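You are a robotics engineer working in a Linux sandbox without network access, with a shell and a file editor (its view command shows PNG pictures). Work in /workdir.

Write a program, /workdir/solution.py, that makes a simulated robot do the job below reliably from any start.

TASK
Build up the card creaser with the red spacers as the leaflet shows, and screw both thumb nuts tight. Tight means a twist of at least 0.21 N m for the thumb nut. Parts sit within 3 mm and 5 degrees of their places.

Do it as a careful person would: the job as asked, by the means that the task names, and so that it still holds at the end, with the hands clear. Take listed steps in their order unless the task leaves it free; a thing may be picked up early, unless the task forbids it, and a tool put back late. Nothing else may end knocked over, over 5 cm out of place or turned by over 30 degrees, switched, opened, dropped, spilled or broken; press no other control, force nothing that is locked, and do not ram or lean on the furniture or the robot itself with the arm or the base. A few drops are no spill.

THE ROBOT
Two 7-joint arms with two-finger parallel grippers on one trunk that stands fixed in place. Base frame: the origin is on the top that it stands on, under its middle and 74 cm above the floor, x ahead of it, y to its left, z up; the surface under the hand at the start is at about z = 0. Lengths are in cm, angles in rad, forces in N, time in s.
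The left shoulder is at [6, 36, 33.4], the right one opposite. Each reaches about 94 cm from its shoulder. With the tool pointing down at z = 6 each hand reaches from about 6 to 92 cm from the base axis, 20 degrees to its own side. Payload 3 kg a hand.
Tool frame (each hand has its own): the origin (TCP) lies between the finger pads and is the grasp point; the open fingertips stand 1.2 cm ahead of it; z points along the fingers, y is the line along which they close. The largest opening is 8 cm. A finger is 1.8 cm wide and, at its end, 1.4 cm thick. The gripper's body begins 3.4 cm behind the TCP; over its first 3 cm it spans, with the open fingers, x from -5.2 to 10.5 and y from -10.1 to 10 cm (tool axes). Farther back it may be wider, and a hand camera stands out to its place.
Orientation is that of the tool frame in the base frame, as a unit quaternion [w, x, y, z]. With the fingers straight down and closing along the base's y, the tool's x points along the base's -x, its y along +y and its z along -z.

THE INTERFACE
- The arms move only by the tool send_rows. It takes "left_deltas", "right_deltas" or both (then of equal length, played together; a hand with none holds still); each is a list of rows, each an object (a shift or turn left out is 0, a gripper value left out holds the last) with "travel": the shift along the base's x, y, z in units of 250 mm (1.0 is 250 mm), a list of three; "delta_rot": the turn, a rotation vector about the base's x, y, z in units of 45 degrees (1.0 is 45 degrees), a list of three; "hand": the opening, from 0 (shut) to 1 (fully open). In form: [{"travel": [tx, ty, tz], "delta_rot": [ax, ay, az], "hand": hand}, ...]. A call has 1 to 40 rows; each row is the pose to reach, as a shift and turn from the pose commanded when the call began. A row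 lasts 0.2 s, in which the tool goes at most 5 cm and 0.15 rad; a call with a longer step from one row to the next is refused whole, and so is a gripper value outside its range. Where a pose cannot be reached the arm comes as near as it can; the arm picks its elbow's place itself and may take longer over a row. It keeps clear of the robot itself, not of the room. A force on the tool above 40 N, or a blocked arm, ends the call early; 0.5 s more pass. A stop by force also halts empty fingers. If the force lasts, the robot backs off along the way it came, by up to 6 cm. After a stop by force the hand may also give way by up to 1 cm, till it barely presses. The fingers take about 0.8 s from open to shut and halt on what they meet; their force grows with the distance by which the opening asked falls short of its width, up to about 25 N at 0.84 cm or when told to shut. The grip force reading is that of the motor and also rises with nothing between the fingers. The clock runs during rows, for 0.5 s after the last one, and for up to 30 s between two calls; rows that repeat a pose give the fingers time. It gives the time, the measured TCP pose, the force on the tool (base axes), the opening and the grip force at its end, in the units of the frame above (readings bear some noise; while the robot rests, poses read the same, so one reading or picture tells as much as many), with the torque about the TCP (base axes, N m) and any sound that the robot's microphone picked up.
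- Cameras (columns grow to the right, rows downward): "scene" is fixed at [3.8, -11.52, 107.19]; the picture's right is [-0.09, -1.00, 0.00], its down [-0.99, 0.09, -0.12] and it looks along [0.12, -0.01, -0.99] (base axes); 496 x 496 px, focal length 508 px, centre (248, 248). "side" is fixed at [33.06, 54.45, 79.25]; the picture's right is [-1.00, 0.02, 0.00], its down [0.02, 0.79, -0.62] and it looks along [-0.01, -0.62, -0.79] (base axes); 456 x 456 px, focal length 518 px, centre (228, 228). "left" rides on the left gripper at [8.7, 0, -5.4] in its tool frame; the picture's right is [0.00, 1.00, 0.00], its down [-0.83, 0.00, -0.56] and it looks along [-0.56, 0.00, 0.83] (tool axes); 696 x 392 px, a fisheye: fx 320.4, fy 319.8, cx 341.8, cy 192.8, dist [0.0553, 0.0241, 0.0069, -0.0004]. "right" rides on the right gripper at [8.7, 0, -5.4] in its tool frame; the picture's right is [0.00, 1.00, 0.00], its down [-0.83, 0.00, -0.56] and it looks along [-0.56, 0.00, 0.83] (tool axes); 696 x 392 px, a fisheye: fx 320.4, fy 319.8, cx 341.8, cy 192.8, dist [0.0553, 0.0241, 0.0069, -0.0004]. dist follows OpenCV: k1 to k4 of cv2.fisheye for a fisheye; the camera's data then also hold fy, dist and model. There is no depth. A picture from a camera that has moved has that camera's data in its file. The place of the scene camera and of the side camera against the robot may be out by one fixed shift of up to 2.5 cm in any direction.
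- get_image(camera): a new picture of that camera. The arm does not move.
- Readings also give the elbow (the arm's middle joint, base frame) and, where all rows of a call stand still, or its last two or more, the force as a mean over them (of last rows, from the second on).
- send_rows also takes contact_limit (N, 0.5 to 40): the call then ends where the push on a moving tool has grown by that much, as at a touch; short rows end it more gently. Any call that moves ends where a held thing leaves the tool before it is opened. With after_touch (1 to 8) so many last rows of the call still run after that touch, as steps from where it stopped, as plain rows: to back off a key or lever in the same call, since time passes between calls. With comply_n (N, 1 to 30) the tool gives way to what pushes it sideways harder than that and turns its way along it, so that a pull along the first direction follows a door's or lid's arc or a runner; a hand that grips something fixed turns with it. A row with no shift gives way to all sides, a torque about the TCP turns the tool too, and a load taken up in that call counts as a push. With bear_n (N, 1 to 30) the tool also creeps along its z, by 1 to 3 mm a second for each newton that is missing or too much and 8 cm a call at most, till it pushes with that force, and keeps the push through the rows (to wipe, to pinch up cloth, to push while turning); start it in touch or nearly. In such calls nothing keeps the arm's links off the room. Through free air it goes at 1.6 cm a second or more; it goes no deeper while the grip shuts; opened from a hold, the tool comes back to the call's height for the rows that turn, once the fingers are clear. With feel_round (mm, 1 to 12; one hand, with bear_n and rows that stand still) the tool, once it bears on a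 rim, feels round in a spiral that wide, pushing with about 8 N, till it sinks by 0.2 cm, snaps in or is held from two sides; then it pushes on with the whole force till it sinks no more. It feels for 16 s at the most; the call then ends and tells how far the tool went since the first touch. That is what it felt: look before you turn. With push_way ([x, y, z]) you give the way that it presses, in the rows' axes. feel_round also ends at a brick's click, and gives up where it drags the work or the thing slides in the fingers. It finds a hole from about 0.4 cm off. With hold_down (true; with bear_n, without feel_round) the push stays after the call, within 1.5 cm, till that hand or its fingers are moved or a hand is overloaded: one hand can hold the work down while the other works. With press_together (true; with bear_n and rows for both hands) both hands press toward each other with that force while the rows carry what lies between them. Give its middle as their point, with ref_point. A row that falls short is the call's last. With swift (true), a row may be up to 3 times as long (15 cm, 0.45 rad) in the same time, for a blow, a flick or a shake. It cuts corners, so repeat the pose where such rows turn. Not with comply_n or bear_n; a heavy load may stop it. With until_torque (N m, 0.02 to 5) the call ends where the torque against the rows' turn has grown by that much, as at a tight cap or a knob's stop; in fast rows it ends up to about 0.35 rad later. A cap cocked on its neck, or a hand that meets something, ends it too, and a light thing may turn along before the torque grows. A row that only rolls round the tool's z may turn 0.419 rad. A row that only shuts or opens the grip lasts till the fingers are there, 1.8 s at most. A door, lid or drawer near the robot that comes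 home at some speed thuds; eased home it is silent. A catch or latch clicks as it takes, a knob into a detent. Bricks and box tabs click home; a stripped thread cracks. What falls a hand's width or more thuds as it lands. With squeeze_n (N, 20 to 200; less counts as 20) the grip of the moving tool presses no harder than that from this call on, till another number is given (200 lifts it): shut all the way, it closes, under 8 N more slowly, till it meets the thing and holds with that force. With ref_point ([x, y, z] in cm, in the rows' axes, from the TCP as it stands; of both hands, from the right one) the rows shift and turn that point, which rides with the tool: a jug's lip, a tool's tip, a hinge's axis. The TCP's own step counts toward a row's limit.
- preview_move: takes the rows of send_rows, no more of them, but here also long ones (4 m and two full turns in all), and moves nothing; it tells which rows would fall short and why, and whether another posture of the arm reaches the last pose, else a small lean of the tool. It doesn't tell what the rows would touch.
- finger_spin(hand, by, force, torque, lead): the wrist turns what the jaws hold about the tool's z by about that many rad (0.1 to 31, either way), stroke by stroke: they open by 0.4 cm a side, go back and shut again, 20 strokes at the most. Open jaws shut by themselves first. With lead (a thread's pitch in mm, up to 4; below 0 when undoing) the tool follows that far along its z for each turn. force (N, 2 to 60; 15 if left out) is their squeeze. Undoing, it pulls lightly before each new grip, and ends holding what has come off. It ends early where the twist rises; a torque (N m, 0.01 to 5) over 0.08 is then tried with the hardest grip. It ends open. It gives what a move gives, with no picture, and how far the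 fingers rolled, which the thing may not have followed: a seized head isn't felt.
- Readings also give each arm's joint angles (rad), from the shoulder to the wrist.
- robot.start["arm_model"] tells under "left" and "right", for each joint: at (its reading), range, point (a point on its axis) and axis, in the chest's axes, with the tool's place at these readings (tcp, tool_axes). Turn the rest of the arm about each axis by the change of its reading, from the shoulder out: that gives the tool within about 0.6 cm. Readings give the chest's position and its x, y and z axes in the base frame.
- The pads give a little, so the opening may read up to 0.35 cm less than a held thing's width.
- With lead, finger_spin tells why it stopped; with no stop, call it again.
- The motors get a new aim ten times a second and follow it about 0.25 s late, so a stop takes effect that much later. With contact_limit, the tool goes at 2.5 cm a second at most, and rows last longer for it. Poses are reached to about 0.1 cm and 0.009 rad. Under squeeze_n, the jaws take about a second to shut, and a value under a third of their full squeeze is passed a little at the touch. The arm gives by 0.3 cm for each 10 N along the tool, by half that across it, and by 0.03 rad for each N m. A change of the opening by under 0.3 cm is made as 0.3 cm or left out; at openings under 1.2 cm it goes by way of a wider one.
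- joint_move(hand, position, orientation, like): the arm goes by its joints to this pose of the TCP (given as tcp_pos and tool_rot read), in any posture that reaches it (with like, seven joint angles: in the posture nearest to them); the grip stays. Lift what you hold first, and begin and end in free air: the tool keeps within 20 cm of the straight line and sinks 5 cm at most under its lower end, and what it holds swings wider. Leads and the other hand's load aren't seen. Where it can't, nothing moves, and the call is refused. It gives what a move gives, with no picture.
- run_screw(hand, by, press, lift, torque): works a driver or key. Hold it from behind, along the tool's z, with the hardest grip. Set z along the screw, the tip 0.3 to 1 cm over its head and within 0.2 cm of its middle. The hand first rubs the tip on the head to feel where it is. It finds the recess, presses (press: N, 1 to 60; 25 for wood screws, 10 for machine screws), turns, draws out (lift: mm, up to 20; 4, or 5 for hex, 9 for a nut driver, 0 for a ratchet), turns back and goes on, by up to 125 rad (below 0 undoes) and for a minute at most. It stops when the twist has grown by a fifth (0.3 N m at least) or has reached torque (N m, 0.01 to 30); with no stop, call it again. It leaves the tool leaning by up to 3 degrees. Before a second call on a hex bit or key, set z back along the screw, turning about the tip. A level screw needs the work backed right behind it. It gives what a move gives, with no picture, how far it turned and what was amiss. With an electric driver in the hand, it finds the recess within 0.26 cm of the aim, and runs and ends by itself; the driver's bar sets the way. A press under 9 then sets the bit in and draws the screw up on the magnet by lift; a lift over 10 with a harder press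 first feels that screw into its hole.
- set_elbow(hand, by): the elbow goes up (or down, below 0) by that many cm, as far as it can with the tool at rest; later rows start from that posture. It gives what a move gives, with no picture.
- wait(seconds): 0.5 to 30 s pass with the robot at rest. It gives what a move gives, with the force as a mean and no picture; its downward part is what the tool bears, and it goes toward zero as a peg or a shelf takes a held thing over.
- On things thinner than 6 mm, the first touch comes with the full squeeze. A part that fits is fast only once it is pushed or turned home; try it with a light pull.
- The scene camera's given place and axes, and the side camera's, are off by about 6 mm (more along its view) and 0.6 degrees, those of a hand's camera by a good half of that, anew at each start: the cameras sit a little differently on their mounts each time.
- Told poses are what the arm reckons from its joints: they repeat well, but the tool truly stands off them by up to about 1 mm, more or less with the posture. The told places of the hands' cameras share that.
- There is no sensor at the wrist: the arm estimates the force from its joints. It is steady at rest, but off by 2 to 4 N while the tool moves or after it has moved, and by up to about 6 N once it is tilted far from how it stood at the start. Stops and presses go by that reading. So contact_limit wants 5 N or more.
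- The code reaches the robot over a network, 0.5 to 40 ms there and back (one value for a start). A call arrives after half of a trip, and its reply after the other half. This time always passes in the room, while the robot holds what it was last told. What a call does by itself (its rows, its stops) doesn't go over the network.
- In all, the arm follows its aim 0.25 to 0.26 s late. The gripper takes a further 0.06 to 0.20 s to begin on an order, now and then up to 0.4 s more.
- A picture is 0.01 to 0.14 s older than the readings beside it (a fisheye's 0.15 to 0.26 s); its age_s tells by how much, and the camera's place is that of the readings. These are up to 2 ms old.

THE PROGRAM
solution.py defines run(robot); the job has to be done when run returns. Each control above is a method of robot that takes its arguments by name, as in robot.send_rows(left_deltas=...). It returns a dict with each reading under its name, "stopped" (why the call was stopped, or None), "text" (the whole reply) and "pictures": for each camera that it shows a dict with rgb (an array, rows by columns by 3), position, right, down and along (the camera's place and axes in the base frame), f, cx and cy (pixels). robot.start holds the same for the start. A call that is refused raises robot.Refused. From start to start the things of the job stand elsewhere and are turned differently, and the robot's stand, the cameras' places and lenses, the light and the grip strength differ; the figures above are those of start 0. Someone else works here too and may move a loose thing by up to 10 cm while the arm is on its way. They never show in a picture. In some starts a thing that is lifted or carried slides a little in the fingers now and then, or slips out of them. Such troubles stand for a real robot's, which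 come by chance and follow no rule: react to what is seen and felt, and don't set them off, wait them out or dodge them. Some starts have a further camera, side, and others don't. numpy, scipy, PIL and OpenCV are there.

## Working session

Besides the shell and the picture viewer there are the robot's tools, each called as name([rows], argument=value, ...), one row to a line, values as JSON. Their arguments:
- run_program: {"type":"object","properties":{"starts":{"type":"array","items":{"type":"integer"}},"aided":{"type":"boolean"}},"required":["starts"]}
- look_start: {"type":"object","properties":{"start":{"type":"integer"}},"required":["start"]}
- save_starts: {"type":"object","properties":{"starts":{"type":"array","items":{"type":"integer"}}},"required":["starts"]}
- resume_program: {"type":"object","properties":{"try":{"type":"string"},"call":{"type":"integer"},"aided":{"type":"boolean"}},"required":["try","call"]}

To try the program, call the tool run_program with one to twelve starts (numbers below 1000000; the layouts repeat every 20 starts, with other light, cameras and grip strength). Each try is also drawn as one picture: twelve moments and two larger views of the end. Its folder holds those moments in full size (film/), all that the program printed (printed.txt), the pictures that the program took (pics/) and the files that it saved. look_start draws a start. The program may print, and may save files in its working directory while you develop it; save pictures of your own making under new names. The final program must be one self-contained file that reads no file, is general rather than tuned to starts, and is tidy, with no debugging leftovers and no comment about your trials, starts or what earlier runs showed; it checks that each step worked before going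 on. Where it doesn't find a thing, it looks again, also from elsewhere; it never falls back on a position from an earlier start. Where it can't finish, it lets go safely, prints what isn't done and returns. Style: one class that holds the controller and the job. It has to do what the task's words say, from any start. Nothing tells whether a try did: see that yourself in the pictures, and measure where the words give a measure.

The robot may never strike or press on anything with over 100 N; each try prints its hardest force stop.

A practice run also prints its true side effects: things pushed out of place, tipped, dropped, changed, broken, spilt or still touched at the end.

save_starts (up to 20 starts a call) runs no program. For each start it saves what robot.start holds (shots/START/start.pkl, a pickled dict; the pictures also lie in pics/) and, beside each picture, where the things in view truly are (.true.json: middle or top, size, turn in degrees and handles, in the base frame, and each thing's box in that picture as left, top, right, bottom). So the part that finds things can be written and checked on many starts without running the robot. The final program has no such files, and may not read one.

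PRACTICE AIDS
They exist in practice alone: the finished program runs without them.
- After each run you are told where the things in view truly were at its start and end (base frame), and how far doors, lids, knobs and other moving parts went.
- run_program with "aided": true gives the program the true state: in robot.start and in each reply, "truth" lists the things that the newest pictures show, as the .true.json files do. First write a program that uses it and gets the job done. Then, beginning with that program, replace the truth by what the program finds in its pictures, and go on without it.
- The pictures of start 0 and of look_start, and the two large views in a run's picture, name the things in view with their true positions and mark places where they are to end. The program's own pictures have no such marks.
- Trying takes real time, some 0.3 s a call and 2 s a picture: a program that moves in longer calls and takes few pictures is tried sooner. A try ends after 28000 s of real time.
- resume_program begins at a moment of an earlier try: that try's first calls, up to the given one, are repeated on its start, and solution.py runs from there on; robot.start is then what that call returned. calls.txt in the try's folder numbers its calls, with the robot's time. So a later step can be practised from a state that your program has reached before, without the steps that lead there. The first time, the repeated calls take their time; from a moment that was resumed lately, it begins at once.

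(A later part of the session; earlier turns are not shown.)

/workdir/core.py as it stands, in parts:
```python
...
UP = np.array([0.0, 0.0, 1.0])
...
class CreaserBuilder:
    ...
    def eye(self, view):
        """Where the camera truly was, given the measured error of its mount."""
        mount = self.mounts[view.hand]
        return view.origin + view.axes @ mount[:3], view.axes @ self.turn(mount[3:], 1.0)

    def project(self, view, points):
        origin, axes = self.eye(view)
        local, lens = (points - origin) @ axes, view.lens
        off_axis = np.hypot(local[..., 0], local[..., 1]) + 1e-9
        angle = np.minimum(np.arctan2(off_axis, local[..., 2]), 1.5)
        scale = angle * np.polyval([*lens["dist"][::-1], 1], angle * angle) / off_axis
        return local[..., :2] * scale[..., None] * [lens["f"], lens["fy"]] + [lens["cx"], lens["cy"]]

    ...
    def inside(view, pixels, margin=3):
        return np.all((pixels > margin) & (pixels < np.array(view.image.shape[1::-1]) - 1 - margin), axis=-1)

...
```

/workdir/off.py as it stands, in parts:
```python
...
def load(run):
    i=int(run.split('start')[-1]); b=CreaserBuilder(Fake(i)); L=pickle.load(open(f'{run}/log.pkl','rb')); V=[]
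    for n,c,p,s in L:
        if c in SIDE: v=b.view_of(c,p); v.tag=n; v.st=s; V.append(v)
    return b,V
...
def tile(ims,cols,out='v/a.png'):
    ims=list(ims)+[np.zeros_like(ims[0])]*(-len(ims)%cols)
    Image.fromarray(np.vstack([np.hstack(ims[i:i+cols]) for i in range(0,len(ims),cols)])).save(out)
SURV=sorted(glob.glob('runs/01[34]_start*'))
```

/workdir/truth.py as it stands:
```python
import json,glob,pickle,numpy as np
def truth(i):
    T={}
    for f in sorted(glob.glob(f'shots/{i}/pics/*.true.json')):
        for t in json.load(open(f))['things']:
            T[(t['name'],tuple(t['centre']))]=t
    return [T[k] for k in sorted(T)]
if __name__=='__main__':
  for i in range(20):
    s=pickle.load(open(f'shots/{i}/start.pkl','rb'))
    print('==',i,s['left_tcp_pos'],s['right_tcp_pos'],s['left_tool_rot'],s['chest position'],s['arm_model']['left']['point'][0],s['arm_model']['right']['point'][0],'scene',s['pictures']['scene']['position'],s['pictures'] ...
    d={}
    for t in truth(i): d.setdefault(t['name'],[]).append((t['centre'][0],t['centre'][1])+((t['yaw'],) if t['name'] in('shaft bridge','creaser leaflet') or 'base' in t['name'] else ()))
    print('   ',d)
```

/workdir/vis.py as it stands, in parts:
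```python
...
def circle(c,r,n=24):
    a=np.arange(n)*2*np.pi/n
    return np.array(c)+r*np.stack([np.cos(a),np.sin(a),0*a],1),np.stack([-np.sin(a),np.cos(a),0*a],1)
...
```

```bash
cd /workdir; cat src/30_plan.py; cat rec.py off.py t1.py t4.py
```

```text
    # ---------------------------------------------------------------- planning

    @staticmethod
    def part_balls(part):
        """Small balls that line a part's skin."""
        shape = KINDS[part.kind]
        if part.kind == "bridge":
            rim = [(x, y) for x in np.linspace(-1, 1, 12) * (shape.reach - 0.4) for y in (-1.1, 0, 1.1)]
        else:
            angles = np.linspace(0, 2 * np.pi, int(8 * shape.radius), endpoint=False)
            rim = (shape.radius - 0.4) * np.c_[np.cos(angles), np.sin(angles)]
        levels = np.linspace(1, -1, int(shape.height / 1.1) + 1) * (shape.height / 2 - 0.4)
        points = np.array([(x, y, z) for x, y in rim for z in levels]) @ part.axes.T + part.centre
        return np.c_[points, np.full(len(points), 0.5)]

    def room_balls(self, without=None, finished=False):
        """Balls that cover the leaflet, the loose parts and the creaser, as it is or as it will be when finished."""
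        if self.leaflet is None:
            return np.zeros((0, 4))
        sheet = [(LEAFLET.lean * z + 0.5, y, z) for z in np.linspace(0.5, LEAFLET.height, 12)
                 for y in np.linspace(-1, 1, 19) * LEAFLET.half_width]
        plate = [(x, y, 0.3) for x in np.linspace(-1, 1, 10) * (PLATE[0] - 0.4)
                 for y in np.linspace(-1, 1, 15) * (PLATE[1] - 0.4)]
        plate += [(x, side * y, -0.4) for side in (1, -1) for x in (-0.8, 0, 0.8) for y in (8.0, 8.7, 9.4)]
        shafts = [self.shaft(side) + z * UP for side in (0, 1) for z in np.arange(SHAFT_TIP - PLATE[2] - 0.7, 0, -0.8)]
        groups = [(sheet @ self.leaflet.axes.T + self.leaflet.foot, 1.3),
                  (plate @ self.base.axes.T + self.base.centre, 0.5), (np.array(shafts), 0.8)]
        parts = [part for part in self.parts if part is not without]
        parts += [seat for seat in self.seats if seat.filled or finished]
        return np.vstack([np.c_[points, np.full(len(points), radius)] for points, radius in groups]
                         + [self.part_balls(part) for part in parts])

    def load_boxes(self, hand):
        """What a hand holds, as a box in its tool frame."""
        if self.held is None or self.held.hand != hand:
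            return []
        balls = self.part_balls(self.held)
        return [np.c_[balls[:, :3].min(0) - 0.5, balls[:, :3].max(0) + 0.5].ravel()]

    def lay_out_seats(self):
        """Lists the places of all parts on the shafts, in the leaflet's order."""
        height = 0.0
        for kinds in STEPS:
            for side, kind in enumerate(kinds):
                sides = (side,) if len(kinds) == 2 else (0, 1)
                foot = np.mean([self.shaft(k) for k in sides], 0) + height * UP
                self.seats.append(Record(kind=kind, sides=sides, centre=foot + KINDS[kind].height / 2 * UP,
                                         axes=self.base.axes @ self.turn(UP, np.pi / 2), filled=False))
            height += KINDS[kinds[0]].height

    def fitting_axes(self, hand):
        """The tool over a shaft: its jaws close across the row of shafts, its camera is on the arm's own side."""
        yaw = self.heading(self.base.axes[:, 0])
        return self.tool_axes((yaw + np.pi / 2) % np.pi - np.pi / 2 - SIDE[hand] * np.pi / 2)

    def serves(self, hand, side):
        """Whether a hand can work on a shaft with room to spare."""
        places = self.shaft(side) * [1, 1, 0] + np.outer([SHAFT_TIP - 3, SHAFT_TIP + 9], UP)
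        joints, reached = self.inverse(hand, places, np.array([self.fitting_axes(hand)] * 2))
        low, high = np.transpose(self.arms[hand]["range"])
        return reached.all() and np.minimum(joints - low, high - joints).min() > 0.15

    def hands_for(self, seat):
        return [hand for hand in SIDE if all((hand, side) in self.aims for side in seat.sides)]

    @staticmethod
    def grip_height(kind, tilt):
        """How far above a standing part's foot the TCP goes, so that the fingertips just clear the table."""
        tips = 1.2 * np.cos(tilt) + 0.9 * np.abs(np.sin(tilt)) + 0.15
        return np.maximum(tips + (0.25 if kind == "nut" else 0), KINDS[kind].height - 0.6)

    def grip_choices(self, part, tilts):
        """Ways to take a part: for each the TCP, the tool's yaw and its tilt."""
        shape = KINDS[part.kind]
        if not self.upright(part):
            yaws = self.heading(part.axes[:, 2]) + np.array([0, np.pi])
            return [(part.centre * [1, 1, 0] + self.tool_axes(yaw)[:, 0] * max(0, shape.height / 2 - 1.1)
                     + (self.floor(part.centre) + max(1.75, shape.radius)) * UP, yaw, RIGHTING.take) for yaw in yaws]
        yaws, shifts = np.arange(24) * np.pi / 12, [0]
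        if part.kind == "bridge":
            yaws = self.heading(part.axes[:, 0]) + np.array([0, np.pi])
            shifts = [0, -1.5, 1.5, -3, 3] if len(tilts) > 1 else [0]
        return [(part.centre + shift * part.axes[:, 0] + (self.grip_height(part.kind, tilt) - shape.height / 2) * UP,
                 yaw, tilt) for yaw in yaws for tilt in tilts for shift in shifts]

    @staticmethod
    def way_out(places, axes):
        """From a grip: a short lift, then back along the fingers to where the camera looks from."""
        lifted = places + 1.5 * UP
        return lifted, lifted - 5.5 * axes[..., 2]

    def workable(self, hand, choices, opening, balls, swing=0.0):
        """Those of the choices that a hand reaches without touching anything, the best first."""
        if not choices:
            return []
        places, yaws, tilts = map(np.array, zip(*choices))
        axes = self.tool_axes(yaws, tilts)
        lifted, backs = self.way_out(places, axes)
        balls = np.vstack([balls, self.trunk_balls(), self.parked[self.other(hand)]])
        near = balls[np.linalg.norm(balls[:, :3] - places.mean(0), axis=1) - balls[:, 3] < 24]
        gaps = np.min([self.hand_gap(stop, axes, opening, near) for stop in (places, (lifted + backs) / 2, backs)], 0)
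        keep = np.flatnonzero(gaps > 0)
        if not len(keep):
            return []
        low, reached_low = self.inverse(hand, places[keep], axes[keep], swing)
        high, reached_high = self.inverse(hand, backs[keep], axes[keep], start=low)
        tall = balls[balls[:, 2] + balls[:, 3] > 3]
        gaps = np.minimum.reduce([gaps[keep], self.arm_gap(hand, low, tall), self.arm_gap(hand, high, tall)])
        limits = np.array(self.arms[hand]["range"])
        slack = np.abs(np.array([low, high])[..., None] - limits).min((0, 2, 3))
        scores = (np.minimum(gaps, 1.5) + 3 * np.minimum(slack, 0.3) - 0.8 * np.abs(tilts[keep])
                  - 0.08 * np.abs(high[:, 6] + 0.6) - 0.1 * np.linalg.norm(places[keep, :2] - places[:, :2].mean(0), axis=1))
        return [Record(hand=hand, place=places[k], axes=axes[k], yaw=yaws[k], tilt=tilts[k], opening=opening,
                       joints=high[n], gap=gaps[n], score=scores[n])
                for n in np.argsort(-scores) if gaps[n] > 0 and reached_low[n] and reached_high[n] for k in [keep[n]]]

    def grips(self, part, hands, tilts=(0.0,), swing=0.0, finished=False):
        """Workable grips on a part, the best first, leaving out any like those that the robot turned down."""
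        balls = self.room_balls(without=part, finished=finished)
        choices = self.grip_choices(part, tilts)
        grips = [grip for hand in hands
                 for grip in self.workable(hand, choices, 2 * KINDS[part.kind].radius + JAW_PLAY, balls, swing)]
        grips = [grip for grip in grips if not any(
            grip.hand == bad.hand and np.linalg.norm(grip.place - bad.place) < 1 and np.abs(grip.axes - bad.axes).max() < 0.2
            and abs(grip.joints[2] - bad.joints[2]) < 0.2 for bad in self.turned_down)]
        return sorted(grips, key=lambda grip: -grip.score)

    def ready(self, part, finished=False):
        """Whether a part can be taken from straight above by a hand that serves both shafts."""
        hands = self.hands_for(Record(sides=(0, 1)))
        return self.upright(part) and bool(self.grips(part, hands, finished=finished))

    def awkward_grips(self, part, finished=False):
        """Grips on a part with the tool leant and, failing that, with the elbow swung out as well."""
        for swings in [(0.0,), (0.5, -0.5, 1.0, -1.0)]:
            grips = [grip for swing in swings for grip in self.grips(part, SIDE, TILTS, swing, finished)]
            if grips:
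                return sorted(grips, key=lambda grip: -grip.score)
        return []

    def open_spot(self, part, grip):
        """A way to set a part down, held by a grip, on a free spot where it is ready to be fitted."""
        shape = KINDS[part.kind]
        balls = self.room_balls(without=part)
        solid = np.vstack([balls, self.trunk_balls()])
        solid = solid[solid[:, 2] - solid[:, 3] < 12]
        spots = self.base.centre[:2] + np.mgrid[-10:24:2, -44:45:2].reshape(2, -1).T
        room = (np.linalg.norm(spots[:, None] - solid[:, :2], axis=2) - solid[:, 3]).min(1) - shape.reach
        shoulders = {hand: self.parked[hand][1, :2] for hand in SIDE}
        stretch = np.min([np.abs(np.linalg.norm(spots - shoulders[hand], axis=1) - 52)
                          for hand in self.hands_for(Record(sides=(0, 1)))], 0)
        stretch = np.maximum(stretch, np.abs(np.linalg.norm(spots - shoulders[grip.hand], axis=1) - 52))
        worth = np.minimum(room, 4.5) - 0.3 * np.maximum(stretch - 14, 0) - 0.02 * np.linalg.norm(spots - part.centre[:2], axis=1)
        tilt = grip.tilt if self.upright(part) else RIGHTING.leave
        turn = 0.0 if self.upright(part) else grip.tilt - np.pi / 2
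        offset = self.tool_axes(0, grip.tilt if self.upright(part) else turn) @ (grip.axes.T @ (grip.place - part.centre))
        for spot in [spots[k] for k in np.argsort(-worth) if room[k] > 1.5][:40:2]:
            centre = np.r_[spot, shape.height / 2]
            choices = [(centre + self.turn(UP, yaw) @ offset, yaw, tilt) for yaw in np.arange(12) * np.pi / 6]
            for way in self.workable(grip.hand, choices, grip.opening, balls)[:3]:
                moved = Record(kind=part.kind, centre=centre, axes=self.turn(UP, way.yaw))
                if way.gap > 0.5 and self.ready(moved, finished=True):
                    return way, moved
        raise Setback(f"there is no free spot for the {part.kind}")

import pickle, time, numpy as np
class Rec:
    "robot proxy that logs pictures and calls"
    def __init__(s,robot): s.r=robot; s.start=robot.start; s.Refused=robot.Refused; s.log=[]; s.calls=[]; s.tag=''; s.st=dict(robot.start); s.n=0; s.info=None
    def __getattr__(s,name):
        f=getattr(s.r,name)
        def g(**kw):
            t=time.time(); s.n+=1
            try: r=f(**kw)
            except s.Refused as e: s.calls.append((name,kw,{'refused':str(e)},time.time()-t)); raise
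            s.st.update(r); lite={k:v for k,v in s.st.items() if k not in('pictures','arm_model')}
            s.calls.append((name,kw,{k:v for k,v in r.items() if k not in('pictures','truth')},time.time()-t))
            if name=='get_image': s.log.append((s.tag,kw['camera'],r['pictures'][kw['camera']],{**lite,'call':s.n,'info':s.info() if s.info else None}))
            return r
        return g
    def save(s): pickle.dump(s.log,open('log.pkl','wb')); pickle.dump(s.calls,open('calls.pkl','wb'))
import pickle,glob,numpy as np,cv2,time
from core import *
from PIL import Image
np.set_printoptions(precision=2,suppress=True,linewidth=170)
NAME={'steel collar':'collar','creasing wheel':'wheel','rubber roller':'roller','long spacer':'spacer','short spacer':'short spacer','shaft bridge':'bridge','thumb nut':'nut'}
class Fake:
    def __init__(s,i): s.start=pickle.load(open(f'/workdir/shots/{i%20}/start.pkl','rb'))
def load(run):
    i=int(run.split('start')[-1]); b=CreaserBuilder(Fake(i)); L=pickle.load(open(f'{run}/log.pkl','rb')); V=[]
    for n,c,p,s in L:
        if c in SIDE: v=b.view_of(c,p); v.tag=n; v.st=s; V.append(v)
    return b,V
def truths(V):
    T=[]
    for v in V:
        for t in v.st.get('truth',[]):
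            if not any(u['name']==t['name'] and np.allclose(u['centre'],t['centre'],atol=.5) for u in T): T.append(t)
    return T
def draw(b,v,parts,box=None,k=3):
    im=cv2.resize(v.lens['rgb'],None,fx=k,fy=k,interpolation=cv2.INTER_CUBIC)
    for p in parts:
        m=b.match_edges(v,b.outline(p.kind),p.centre,p.axes,2)
        for P,col,r in((b.project(v,m.points@p.axes.T+p.centre),(255,0,255),18),(m.pixels,(0,255,255),12)):
            for q in P: cv2.circle(im,tuple((((q+.5)*k-.5)*16).astype(int)),r,col,-1,cv2.LINE_AA,4)
    if box is not None:
        c=b.project(v,parts[0].centre).astype(int); x=int(np.clip(c[0]-box[0]//2,0,696-box[0])); y=int(np.clip(c[1]-box[1]//2,0,392-box[1])); im=im[y*k:(y+box[1])*k,x*k:(x+box[0])*k]
    return im
def tile(ims,cols,out='v/a.png'):
    ims=list(ims)+[np.zeros_like(ims[0])]*(-len(ims)%cols)
    Image.fromarray(np.vstack([np.hstack(ims[i:i+cols]) for i in range(0,len(ims),cols)])).save(out)
SURV=sorted(glob.glob('runs/01[34]_start*'))
from off import *
for run in SURV:
    b,V=load(run); t=time.time()
    S=[v for h in SIDE for v in [v for v in V if v.hand==h and v.tag=='survey'][:3]]
    yaws=np.arange(-3,4)*0.15
    P=b.peaks(S,'green',1.4,[b.stencil(*PLATE[:2],y) for y in yaws],.3)
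    base=Record(kind='base',centre=np.r_[P[0][0],.7],axes=b.turn(UP,yaws[P[0][1]])); t1=time.time()-t
    f1=b.fit(S,base,[1,1,0,0,0,.1],(8,5,3,2),calibrate=True); m1=dict(b.mounts)
    A=S+[v for v in V if v.tag=='base']
    f2=b.fit(A,f1,[1,1,0,0,0,.1],(10,6,4,2,2),calibrate=True)
    print(run[-7:],len(P),P[0][0],f1.centre,f2.centre.round(3),np.degrees(b.heading(f2.axes[:,0])).round(2),f2.agreement,'%.1f %.1f'%(t1,time.time()-t))
    print('    ',[(b.mounts[h]*[10,10,10,1e3,1e3,1e3]).round(1).tolist() for h in SIDE])
    E=[]
    for v in A[6:]:
        g=b.fit([v],f2,[1,1,0,0,0,.1],(2,2)); E.append(np.round((g.centre-f2.centre)[:2]*10,1).tolist())
    print('    ',E)
    pickle.dump((b.mounts,f2),open(run+'/cal.pkl','wb'))
from off import *
import json,sys
from truth import truth
bases=json.load(open('bases.json'))
def setup(i):
    b=CreaserBuilder(Fake(i)); by=min((-13,-3,7),key=lambda y:abs(y-bases[str(i)][1]))
    b.base=Record(kind='base',centre=np.array([23.5,by,.7]),axes=np.eye(3))
    for t in truth(i):
        c=np.array(t['centre'],float); A=b.turn(UP,np.radians(t['yaw']))
        if 'leaflet' in t['name']: A=A@b.turn(UP,np.pi/2); b.leaflet=Record(foot=c*[1,1,0]-9.2*A[:,0],axes=A)
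        else: b.parts.append(Record(kind=NAME[t['name']],centre=c,axes=A))
    b.lay_out_seats(); b.aims={(h,s):0 for h in SIDE for s in(0,1) if b.serves(h,s)}
    return b
if __name__=='__main__':
  for i in map(int,sys.argv[1:]):
    b=setup(i); t=time.time(); out=[]
    for p in b.parts:
        if p.kind=='short spacer' or b.ready(p,True): continue
        s=f'{p.kind}{p.centre[:2].round().astype(int).tolist()}'
        if b.ready(p): s+='R'
        G=b.awkward_grips(p,True)
        if not G: s+='!'; G=b.awkward_grips(p)
        if not G: s+='NONE'
        else:
            g=G[0]; s+=f'{g.hand[0]}/t{np.degrees(g.tilt):.0f}/g{g.gap:.1f}'+(f'/sw{g.joints[2]:.1f}' if abs(g.joints[2])>.1 else '')
            try: w,m=b.open_spot(p,g)
            except Setback: s+='NOSPOT'
        out.append(s)
    print(i,len(b.parts),b.base.centre[1],''.join(h[0]+str(s) for h,s in b.aims),' '.join(out),'%.0fs'%(time.time()-t),flush=True)
```

```bash
cd /workdir; cat solution.py; cat t5.py; cat truth.py; ls runs; ls shots/6 shots/6/pics
```

```text
import sys,time,pickle; sys.path.insert(0,'/workdir')
from core import *
def run(robot):
    b=CreaserBuilder(robot); rng=np.random.default_rng(int(abs(robot.start['left_tcp_pos'][0])*100)); out=[]
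    for h in sorted(SIDE,key=lambda h:-SIDE[h]*b.pose(h)[0][1]): b.take_post(h,PARK)
    t0=time.time()
    for h in SIDE:
        s=SIDE[h]; b.take_post(h,(22,-2,30,-90,0)); n=0
        B=np.vstack([b.trunk_balls(),b.parked[b.other(h)]])
        while n<110:
            mode=n%3
            xy=[rng.uniform(8,14),rng.uniform(-5,5)] if mode<2 else [rng.uniform(3,28),-s*rng.uniform(12,42)]
            yaw=rng.uniform(-np.pi,np.pi); tilt=np.radians(rng.uniform(-22,50)); A=b.tool_axes(yaw,tilt); p=np.r_[xy,1.65]
            q,ok=b.inverse(h,p[None],A[None])
            if not ok[0]: continue
            gh=b.box_gap(p[None],A[None],HAND_BOXES,B)[0]; ga=b.arm_gap(h,q,B)[0]+.5
            if not -1.5<min(gh,ga)<3.5: continue
            n+=1; p0,R0=b.pose(h); rv=Rotation.from_matrix(A@R0.T).as_rotvec()
            rows=[{'travel':list((x-p0)/25),'delta_rot':list(rv/(np.pi/4)),'hand':.6} for x in(p+[6,0,22],p-7*A[:,2]+1.5*UP,p)]
            try: r=robot.preview_move(**{h+'_deltas':rows})['text']
            except robot.Refused as e: r='REF '+str(e)
            out.append((h,p,yaw,tilt,q[0],gh,ga,r))
        b.take_post(h,PARK)
    pickle.dump((out,b.joints('left'),b.joints('right')),open('oracle.pkl','wb')); print(time.time()-t0)
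from off import *
import collections,re
D=[]
for r in (6,7,11): D+=pickle.load(open(f'runs/015_start{r}/oracle.pkl','rb'))[0]
def ok(t): return 2 if 'every row is in reach' in t else 1 if 'nother posture' in t and 'no other' not in t.lower() else 0
b=CreaserBuilder(Fake(6)); T=b.trunk_balls()[24:]
S=[d for d in D if abs(d[1][1])>6]; F=[]
for d in S:
    o=b.other(d[0]); A=b.tool_axes(d[2],d[3]); G=[T[T[:,2]<=7],T[T[:,2]>7],b.parked[o]]
    bx=[*HAND_BOXES,*b.finger_boxes(4.8)]; W=b.arm_balls(d[0],d[4][None])[0]
    def ag(W,B): return (np.linalg.norm(W[:,None,:3]-B[:,:3],axis=2)-W[:,None,3]-B[:,3]).min()
    F.append([b.box_gap(d[1][None],A[None],bx,B)[0] for B in G]+[ag(W[-5:-1],B) for B in G]+[ag(W[6:-5],B) for B in G])
F=np.array(F); O=np.array([ok(d[-1]) for d in S]); N=['hand-foot','hand-col','hand-upper','flange-foot','flange-col','flange-upper','fore-foot','fore-col','fore-upper']
for k in range(9): print(N[k],'ok2',np.sort(F[O==2,k])[:6].round(1),'ok1',np.sort(F[O==1,k])[:6].round(1))
m=np.array([np.sort(F[O>0,k])[1] for k in range(9)]); R=(F-m).min(1); print(m)
for d,f,r,o in zip(S,F,R,O):
    if o==0 and r>0.3: print(d[0],d[1],np.degrees(d[2:4]).round(),f.round(1),re.search(r'row.*?rad',d[-1]).group(0)[:80])
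print((O==0).sum(),((O==0)&(R>0)).sum(),(O>0).sum())
import json,glob,pickle,numpy as np
def truth(i):
    T={}
    for f in sorted(glob.glob(f'shots/{i}/pics/*.true.json')):
        for t in json.load(open(f))['things']:
            T[(t['name'],tuple(t['centre']))]=t
    return [T[k] for k in sorted(T)]
if __name__=='__main__':
  for i in range(20):
    s=pickle.load(open(f'shots/{i}/start.pkl','rb'))
    print('==',i,s['left_tcp_pos'],s['right_tcp_pos'],s['left_tool_rot'],s['chest position'],s['arm_model']['left']['point'][0],s['arm_model']['right']['point'][0],'scene',s['pictures']['scene']['position'],s['pictures']['scene']['f'],s['pictures']['scene']['rgb'].shape,s['pictures']['left']['f'],s['pictures']['left']['rgb'].shape)
    d={}
    for t in truth(i): d.setdefault(t['name'],[]).append((t['centre'][0],t['centre'][1])+((t['yaw'],) if t['name'] in('shaft bridge','creaser leaflet') or 'base' in t['name'] else ()))
    print('   ',d)
002_start5
003_start0
004_start0
005_start0
005_start3
006_start0
007_start0
008_start0
009_start0
010_start0
011_start0
012_start0
013_start13
013_start4
014_start21
014_start22
014_start25
014_start26
014_start27
014_start28
014_start29
014_start30
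014_start31
015_start11
015_start6
015_start7
shots/6:
pics
start.pkl

shots/6/pics:
000_left.json
000_left.png
000_left.true.json
000_right.json
000_right.png
000_right.true.json
000_scene.json
000_scene.png
000_scene.true.json
000_side.json
000_side.png
000_side.true.json
```

look_start(start=6)

```text
t: 0.0
left_tcp_pos: [55.8, 4.46, 30.17]
left_tool_rot: [0.0, 0.0, 1.0, 0.0]
left_force: [0.0, 0.0, 0.0]
left_torque: [0.0, 0.0, 0.0]
left_opening: 8.0
left_grip_force: 0.0
left_joint angles: [0.45, 0.152, 0.12, 1.957, -0.021, 1.035, 0.579]
left_elbow: [17.2, 29.51, 63.42]
right_tcp_pos: [43.88, -30.07, 36.76]
right_tool_rot: [0.0, 0.0, 1.0, 0.0]
right_force: [0.0, 0.0, 0.0]
right_torque: [0.0, 0.0, 0.0]
right_opening: 8.0
right_grip_force: 0.0
right_joint angles: [0.061, -0.538, 0.084, 2.505, 0.047, 1.173, 0.115]
right_elbow: [-3.1, -35.91, 64.8]
chest position: [0.01, -0.01, 33.42]
chest axes: [[1.0, 0.0, 0.0], [0.0, 1.0, 0.0], [0.0, 0.0, 1.0]]
head pan, tilt: [-0.11, 1.194]
pictures: runs/016_start6/pics/000_scene.png, runs/016_start6/pics/000_right.png, runs/016_start6/pics/000_left.png, runs/016_start6/pics/000_side.png
```

View /workdir/runs/016_start6/pics/000_scene.png

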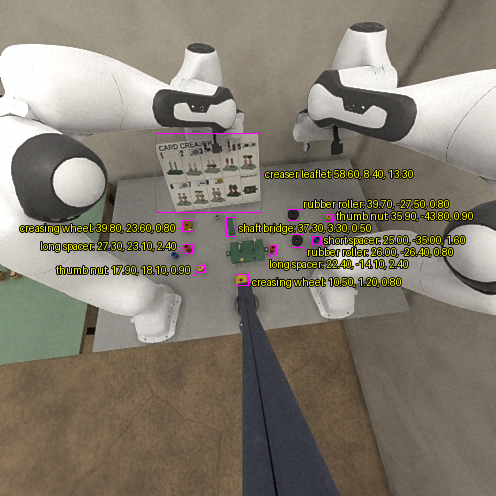

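View /workdir/runs/016_start6/pics/000_side.png

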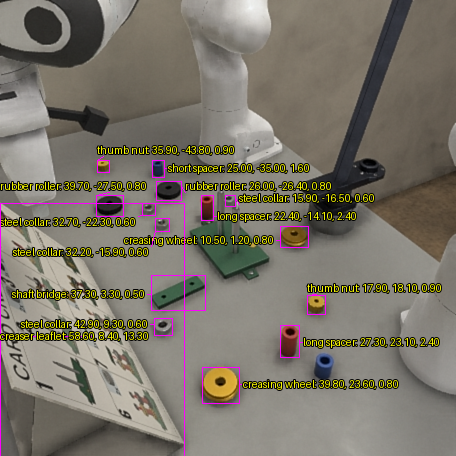

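```bash
cd /workdir; python3 t5.py 2>&1 | tail -30; python3 - <<'E'
from truth import truth
for i in range(20):
    T=truth(i)
    print(i,len(T),' '.join(f"{t['name'].split()[-1][:3]}{t['centre'][0]:.0f},{t['centre'][1]:.0f}" for t in T))
E
```

```text
hand-foot ok2 [3.1 3.1 3.2 3.3 3.7 3.8] ok1 [0.7 1.8 2.1 2.2 2.3 2.7]
hand-col ok2 [4.5 4.9 5.  5.1 5.2 5.2] ok1 [3.7 3.8 4.3 4.4 4.4 4.7]
hand-upper ok2 [15.3 15.7 15.7 15.7 16.2 16.3] ok1 [14.2 14.4 14.6 14.6 14.8 15.4]
flange-foot ok2 [4.5 7.3 7.8 7.8 8.4 8.5] ok1 [0.9 3.  3.5 6.  6.  6.1]
flange-col ok2 [4.1 6.3 6.3 6.7 7.5 7.6] ok1 [0.6 2.2 2.3 2.6 2.6 3. ]
flange-upper ok2 [3.3 3.4 6.3 6.8 6.9 7. ] ok1 [1.1 1.3 1.5 2.  2.5 2.6]
fore-foot ok2 [ 8.6  9.2  9.9 10.5 10.5 10.8] ok1 [6.  7.3 8.1 8.5 9.3 9.4]
fore-col ok2 [2.5 2.5 4.4 4.4 4.5 4.7] ok1 [-1.   1.5  1.7  2.2  3.   4.6]
fore-upper ok2 [0.  0.5 1.1 1.4 1.5 1.8] ok1 [-1.4 -0.3  0.3  1.1  1.4  1.6]
[ 1.77  3.78 14.37  2.95  2.16  1.28  7.34  1.5  -0.29]
left [ 17.67 -22.87   1.65] [-18.  32.] [ 2.4  5.8 15.1 11.2 10.9 13.5 16.8 12.9  9.7] row 3 (row 3: the arm would meet the robot's body; short by 0.6 cm and 0.0 rad
left [ 24.16 -28.08   1.65] [110.  31.] [ 2.9  4.9 16.3  9.6 10.6 10.1 15.6 15.3 12.9] row 3 (row 3: the arm would meet the robot's body; short by 3.1 cm and 0.0 rad
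left [ 11.52 -15.12   1.65] [-39.  30.] [ 3.1  4.5 16.   9.4  8.7  7.1 16.8 12.4  8. ] row 2, 3 (row 2: the arm would meet the robot's body; short by 2.5 cm and 0.0 ra
left [ 26.24 -36.01   1.65] [-86. -22.] [ 3.1  4.2 17.2 10.6  9.8  9.1 11.8 10.   9.6] row 3 (row 3: the arm would meet the robot's body; short by 7.6 cm and 0.0 rad
left [ 16.48 -17.01   1.65] [-58.  33.] [ 2.7  4.4 16.1  8.7  8.   8.3 15.3 10.5  6.9] row 2, 3 (row 2: the arm would meet the robot's body; short by 2.9 cm and 0.0 ra
left [  9.38 -17.62   1.65] [-170.  -18.] [ 2.5  4.7 15.6  6.6  5.4  7.1 18.5 15.  10.7] row 3 (row 3: the arm would meet the robot's body; short by 3.4 cm and 0.0 rad
left [ 10.27 -15.36   1.65] [ 89. -10.] [ 2.3  5.3 17.7  9.1  6.5  1.6 18.8 14.9 10.3] row 1, 2, 3 (row 1: the arm would meet the robot's body; short by 2.2 cm and 0.4
right [19.14 28.3   1.65] [168.   0.] [ 2.9  4.6 17.   5.6  4.4  2.3  9.3  3.9  2.3] row 2, 3 (row 2: the arm would meet the robot's body; short by 0.8 cm and 0.0 ra
left [ 23.75 -28.88   1.65] [-49.  15.] [ 2.7  4.6 17.5 10.8  9.9 11.1 15.1 10.2  8. ] row 1, 2, 3 (row 1: the arm would meet the other arm; short by 0.3 cm and 0.0 ra
left [ 18.54 -18.99   1.65] [167.  37.] [ 2.5  4.2 16.4  5.5  7.   8.2 14.7  8.3  3.8] row 1, 2, 3 (row 1: the arm would meet the other arm; short by 0.8 cm and 0.087 
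right [24.49 32.31  1.65] [ 99. -13.] [ 2.4  4.3 16.   6.3  5.1  8.4  8.3  3.4  1.6] row 3 (row 3: the arm would meet the robot's body; short by 3.6 cm and 0.0 rad
right [ 7.27 14.05  1.65] [ 65. -21.] [ 8.  13.3 19.8 12.1 11.4 14.4 21.2 18.4 13.8] row 2, 3 (row 2: the arm would meet the robot's body; short by 2.1 cm and 0.0 ra
right [22.21 22.61  1.65] [64. 15.] [ 3.4  4.6 15.7  7.3  7.2  8.  11.4  5.   1.9] row 2, 3 (row 2: the arm would meet the robot's body; short by 0.6 cm and 0.0 ra
142 19 74
0 15 lea57,-10 whe18,22 whe33,15 spa30,-46 spa38,26 rol31,-14 rol40,-10 bri35,-24 spa25,-35 col10,-24 col16,1 col25,14 col33,-7 nut14,-14 nut33,-36
1 15 lea58,-3 whe7,12 whe45,44 spa24,-14 spa27,27 rol33,-29 rol37,-0 bri39,12 spa25,39 col12,-18 col30,22 col31,38 col38,26 nut21,-8 nut47,26
2 15 lea56,-10 whe25,36 whe34,12 spa10,17 spa39,-28 rol11,-12 rol36,-18 bri24,19 spa25,-35 col11,10 col14,26 col32,33 col36,-42 nut17,-22 nut28,-15
3 15 lea59,13 whe8,13 whe28,32 spa32,-25 spa36,33 rol42,-10 rol43,-23 bri42,2 spa25,39 col13,6 col31,15 col32,-12 col41,19 nut29,-2 nut32,24
4 15 lea57,-11 whe23,27 whe35,-0 spa24,12 spa33,-43 rol7,-19 rol17,-29 bri49,-40 spa25,-45 col14,-5 col29,-31 col30,-25 col46,20 nut32,9 nut40,-25
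5 14 lea57,1 whe11,6 whe32,31 spa22,-29 spa39,29 rol32,-29 rol47,-32 bri33,-16 col24,-20 col30,8 col30,-5 col33,3 nut15,-20 nut42,-2
6 15 lea59,8 whe10,1 whe40,24 spa22,-14 spa27,23 rol26,-26 rol40,-28 bri37,3 spa25,-35 col16,-16 col32,-16 col33,-22 col43,9 nut18,18 nut36,-44
7 15 lea57,-7 whe8,23 whe23,17 spa28,34 spa41,-44 rol6,-13 rol11,-0 bri33,-26 spa25,-35 col35,0 col37,-8 col38,26 col42,-18 nut15,-25 nut36,-14
8 15 lea58,-14 whe11,-13 whe23,11 spa33,-37 spa34,18 rol32,-28 rol42,-43 bri20,-33 spa25,-45 col23,2 col32,-11 col32,-0 col38,-1 nut16,4 nut45,18
9 14 lea57,-6 whe20,18 whe46,32 spa21,10 spa50,-33 rol13,-16 rol37,-32 bri40,21 col14,3 col30,-17 col33,10 col35,-9 nut22,-28 nut41,-18
10 15 lea58,13 whe16,21 whe39,34 spa15,11 spa24,33 rol13,-7 rol31,-13 bri37,9 spa25,39 col22,-13 col32,38 col36,-5 col41,-8 nut27,-20 nut34,3
11 15 lea56,-3 whe6,14 whe36,-4 spa17,-16 spa32,19 rol28,-25 rol38,-17 bri10,-13 spa25,-35 col11,2 col13,-5 col14,-23 col37,5 nut17,11 nut37,35
12 15 lea59,-2 whe28,18 whe45,29 spa31,-27 spa34,38 rol21,-23 rol31,-16 bri40,-1 spa25,29 col19,-38 col20,14 col32,-5 col40,8 nut12,3 nut17,-11
13 14 whe33,45 whe41,28 spa16,30 spa23,-20 rol36,16 rol42,-12 bri31,0 spa25,39 col8,-15 col12,12 col17,-30 col27,27 nut13,-3 nut43,-1
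14 15 lea58,-14 whe24,4 whe31,28 spa36,-30 spa43,11 rol24,-35 rol36,-7 bri34,-45 spa25,-45 col5,-16 col12,-21 col21,-27 col34,-37 nut12,-5 nut30,15
15 15 lea59,-11 whe20,39 whe32,34 spa16,21 spa26,-28 rol12,-18 rol42,-29 bri14,3 spa25,29 col26,-22 col32,-13 col35,-5 col43,-6 nut31,8 nut36,3
16 14 lea58,2 whe31,22 whe41,18 spa20,26 spa32,-26 rol13,-4 rol25,-21 bri9,-12 col11,22 col27,10 col39,-7 col42,-14 nut34,-19 nut36,-14
17 15 lea56,-5 whe12,-10 whe35,18 spa21,15 spa41,-18 rol34,2 rol35,-47 bri8,10 spa25,-35 col30,10 col32,-15 col36,-24 col37,11 nut4,-11 nut42,-12
18 14 lea58,-6 whe10,13 whe45,21 spa14,-24 spa36,16 rol26,-28 rol38,-19 bri31,-5 col3,-19 col13,4 col29,10 col39,-30 nut10,-12 nut43,0
19 15 lea57,-1 whe14,9 whe31,36 spa20,39 spa29,-32 rol14,-13 rol41,-35 bri36,10 spa25,39 col4,22 col30,23 col32,-2 col37,-17 nut14,-1 nut37,-22
```

```bash
cd /workdir; cat > t6.py <<'E'
from off import *
ims=[]
for run in SURV[:6]:
    b,V=load(run); b.mounts,b.base=pickle.load(open(run+'/cal.pkl','rb'))
    for k,v in enumerate(V):
        P=np.array([3,0,8.]); q=b.project(v,P); d=np.linalg.norm(b.eye(v)[0]-P)
        if b.inside(v,q,50): print(run[-7:],k,v.hand,v.tag,b.eye(v)[0].round(0),q.round(0),round(d))
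E
python3 t6.py
```

```text
start13 1 left survey [34.  6. 41.] [389. 297.] 46
start13 2 left survey [20. -1. 42.] [192. 105.] 38
start13 4 left survey [49. 40. 40.] [558. 318.] 69
start13 5 left base [25. 18. 31.] [130. 204.] 37
start13 6 left base [25. 18. 23.] [ 84. 263.] 32
start13 10 right survey [34. -6. 41.] [298. 295.] 46
start13 11 right survey [20.  2. 42.] [491. 101.] 38
start13 13 right survey [ 48. -40.  41.] [129. 318.] 69
start13 17 right base [34. 14. 25.] [471. 340.] 38
_start4 1 left survey [33.  6. 41.] [388. 296.] 45
_start4 2 left survey [20. -2. 42.] [190. 101.] 38
_start4 4 left survey [48. 40. 40.] [559. 318.] 68
_start4 8 left base [ 32. -16.  24.] [192. 337.] 37
_start4 11 right survey [33. -6. 41.] [298. 296.] 45
_start4 12 right survey [20.  2. 42.] [494. 101.] 38
_start4 14 right survey [ 48. -40.  40.] [127. 318.] 68
_start4 15 right base [ 24. -19.  32.] [542. 216.] 37
_start4 16 right base [ 32. -10.  25.] [240. 338.] 35
start21 1 left survey [34.  6. 40.] [387. 301.] 45
start21 2 left survey [20. -2. 41.] [188. 102.] 37
start21 5 left survey [48. 40. 39.] [559. 323.] 68
start21 6 left base [31. 13. 31.] [ 66. 174.] 39
start21 12 right survey [34. -6. 41.] [302. 297.] 46
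start21 13 right survey [20.  1. 42.] [497. 102.] 38
start21 16 right survey [ 49. -40.  40.] [134. 318.] 69
start22 1 left survey [34.  6. 42.] [386. 292.] 46
start22 2 left survey [20. -2. 43.] [194. 101.] 39
start22 5 left survey [48. 40. 41.] [553. 315.] 69
start22 9 left base [34. -8. 25.] [270. 340.] 36
start22 12 right survey [34. -6. 41.] [297. 296.] 46
start22 13 right survey [20.  2. 43.] [491. 101.] 38
start22 16 right survey [ 48. -40.  41.] [128. 319.] 69
start22 17 right base [ 25. -11.  32.] [572. 146.] 34
start22 18 right base [ 25. -17.  23.] [599. 253.] 31
start22 19 right base [ 25. -11.  23.] [630. 198.] 29
start25 1 left survey [33.  6. 41.] [381. 296.] 45
start25 2 left survey [20. -2. 42.] [183. 101.] 38
start25 5 left survey [48. 40. 40.] [553. 320.] 68
start25 12 right survey [34. -7. 41.] [293. 303.] 46
start25 13 right survey [19.  1. 42.] [490. 108.] 38
start25 14 right survey [13.  1. 41.] [436.  51.] 34
start25 16 right survey [ 49. -41.  40.] [125. 322.] 69
start25 17 right base [ 25. -14.  31.] [573. 176.] 35
start25 18 right base [ 25. -19.  23.] [596. 281.] 33
start25 19 right base [ 25. -14.  23.] [628. 232.] 30
start26 1 left survey [34.  6. 41.] [382. 294.] 46
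start26 2 left survey [20. -2. 43.] [189. 100.] 39
start26 5 left survey [48. 40. 41.] [552. 316.] 69
start26 6 left base [24.  3. 32.] [90. 68.] 32
start26 9 left base [33. -5. 25.] [286. 339.] 35
start26 12 right survey [33. -6. 40.] [298. 293.] 45
start26 13 right survey [20.  2. 42.] [496.  96.] 38
start26 16 right survey [ 48. -40.  40.] [125. 318.] 68
start26 17 right base [24. -8. 31.] [581. 116.] 32
start26 18 right base [ 24. -14.  22.] [615. 228.] 29
```

```bash
cd /workdir; cat > t6.py <<'E'
from off import *
ims=[]
def crop(run,k,P=np.array([1,0,6.]),w=130,h=110,K=4):
    b,V=load(run); b.mounts,b.base=pickle.load(open(run+'/cal.pkl','rb')); v=V[k]
    # rectified virtual view
    o,_=b.eye(v); z=(P-o); d=np.linalg.norm(z); z/=d; x=np.cross(z,UP); x/=np.linalg.norm(x); y=np.cross(z,x)
    u,w_=np.meshgrid(np.linspace(-13,13,520),np.linspace(-11,11,440))
    pts=P+u[...,None]*x+w_[...,None]*y
    im=cv2.remap(v.lens['rgb'],b.project(v,pts).astype(np.float32),None,cv2.INTER_CUBIC)
    im=(255*(im/255.)**.55).astype(np.uint8)
    def pr(Q):
        r=Q-o; t=d/(r@z); s=o+r*t-P; return tuple(np.int32([(s@x+13)*20,(s@y+11)*20]))
    for Z,col in((8.5,(255,0,0)),):
        for X in(-8,-4,0,4,8):
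            cv2.circle(im,pr(np.array([X,0,Z])),2,col,-1)
    cv2.circle(im,pr(np.zeros(3)),2,(0,255,0),-1)
    cv2.putText(im,str(o.round(0)),(5,15),0,.5,(255,255,0),1)
    return im
R=lambda n:[r for r in SURV if r.endswith('start%d'%n)][0]
tile([crop(R(13),6),crop(R(4),8),crop(R(22),18),crop(R(25),14),crop(R(26),9),crop(R(26),18)],3)
E
python3 t6.py
```

```text
(no output)
```

View /workdir/v/a.png

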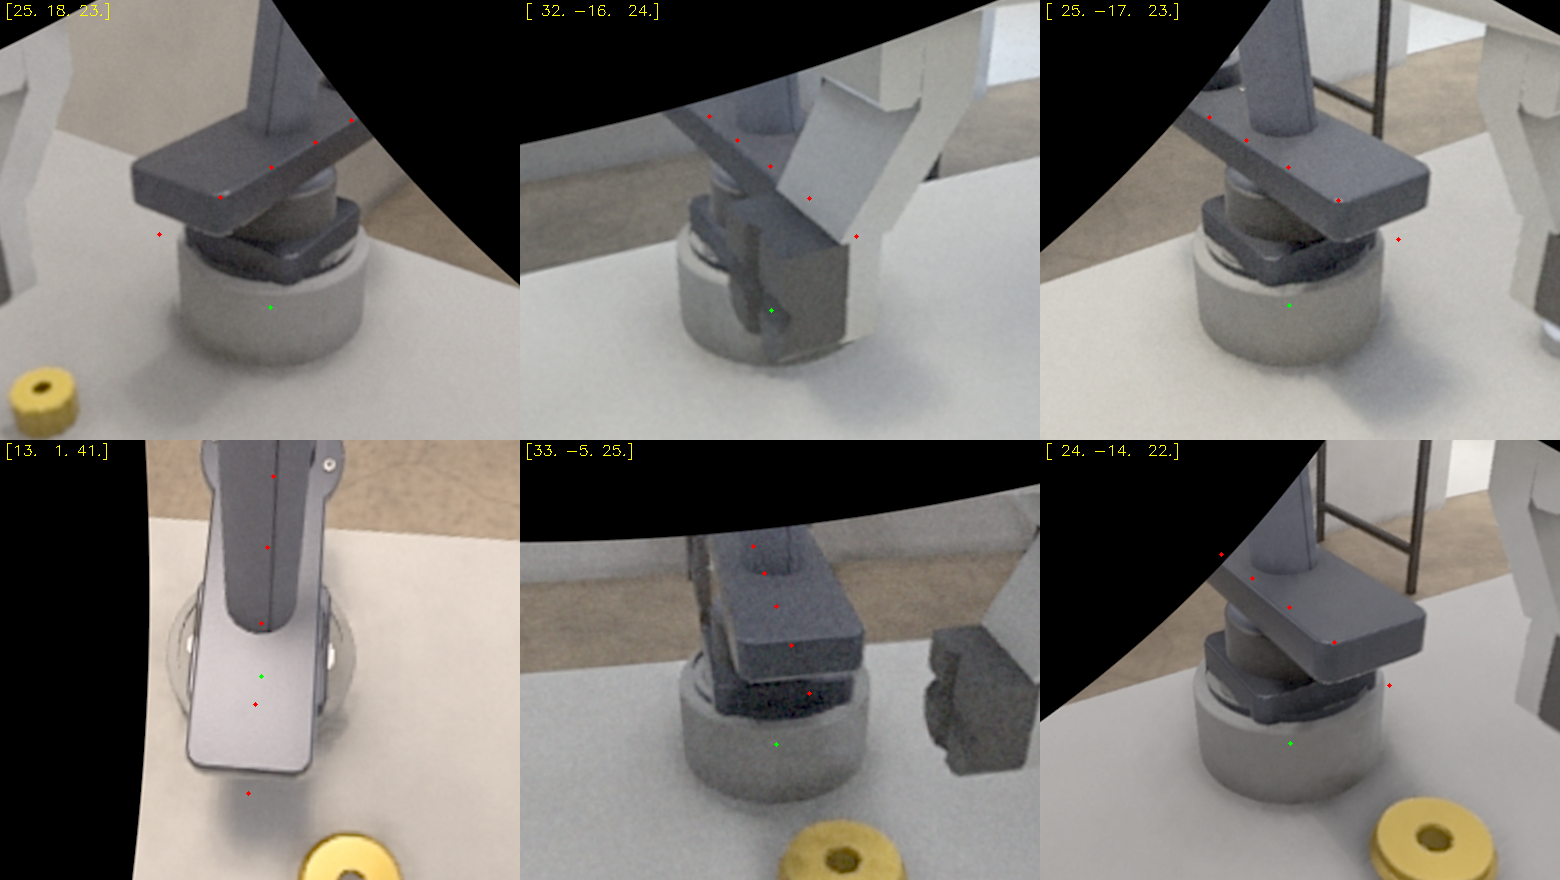

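```bash
cd /workdir; cat > t7.py <<'E'
from off import *
R=lambda n:[r for r in SURV if r.endswith('start%d'%n)][0]
def ray(n,k,u,w,P=np.array([1,0,6.])):
    run=R(n); b,V=load(run); b.mounts,b.base=pickle.load(open(run+'/cal.pkl','rb')); v=V[k]
    o,_=b.eye(v); z=(P-o); z/=np.linalg.norm(z); x=np.cross(z,UP); x/=np.linalg.norm(x); y=np.cross(z,x)
    d=P+(u/20-13)*x+(w/20-11)*y-o; return o,d/np.linalg.norm(d)
def tri(rs):
    A=sum(np.eye(3)-np.outer(d,d) for o,d in rs); B=sum((np.eye(3)-np.outer(d,d))@o for o,d in rs); p=np.linalg.solve(A,B)
    return p,[round(np.linalg.norm(np.cross(p-o,d)),2) for o,d in rs]
print('top -y',tri([ray(13,6,131,166),ray(22,18,300,211),ray(25,14,185,327),ray(26,18,286,213)]))
print('top +y',tri([ray(13,6,218,205),ray(22,18,392,170),ray(25,14,313,333),ray(26,18,388,173)]))
print('bot -y',tri([ray(13,6,135,200),ray(22,18,298,243),ray(26,18,285,245)]))
print('bot +y',tri([ray(13,6,220,238),ray(22,18,388,202),ray(26,18,383,205)]))
E
python3 t7.py
```

```text
top -y (array([ 7.22, -2.54, 10.42]), [np.float64(0.29), np.float64(0.11), np.float64(0.19), np.float64(0.03)])
top +y (array([ 7.16,  2.56, 10.51]), [np.float64(0.2), np.float64(0.1), np.float64(0.14), np.float64(0.2)])
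bot -y (array([ 7.02, -2.43,  8.81]), [np.float64(0.12), np.float64(0.1), np.float64(0.01)])
bot +y (array([7.06, 2.52, 8.97]), [np.float64(0.2), np.float64(0.03), np.float64(0.17)])
```

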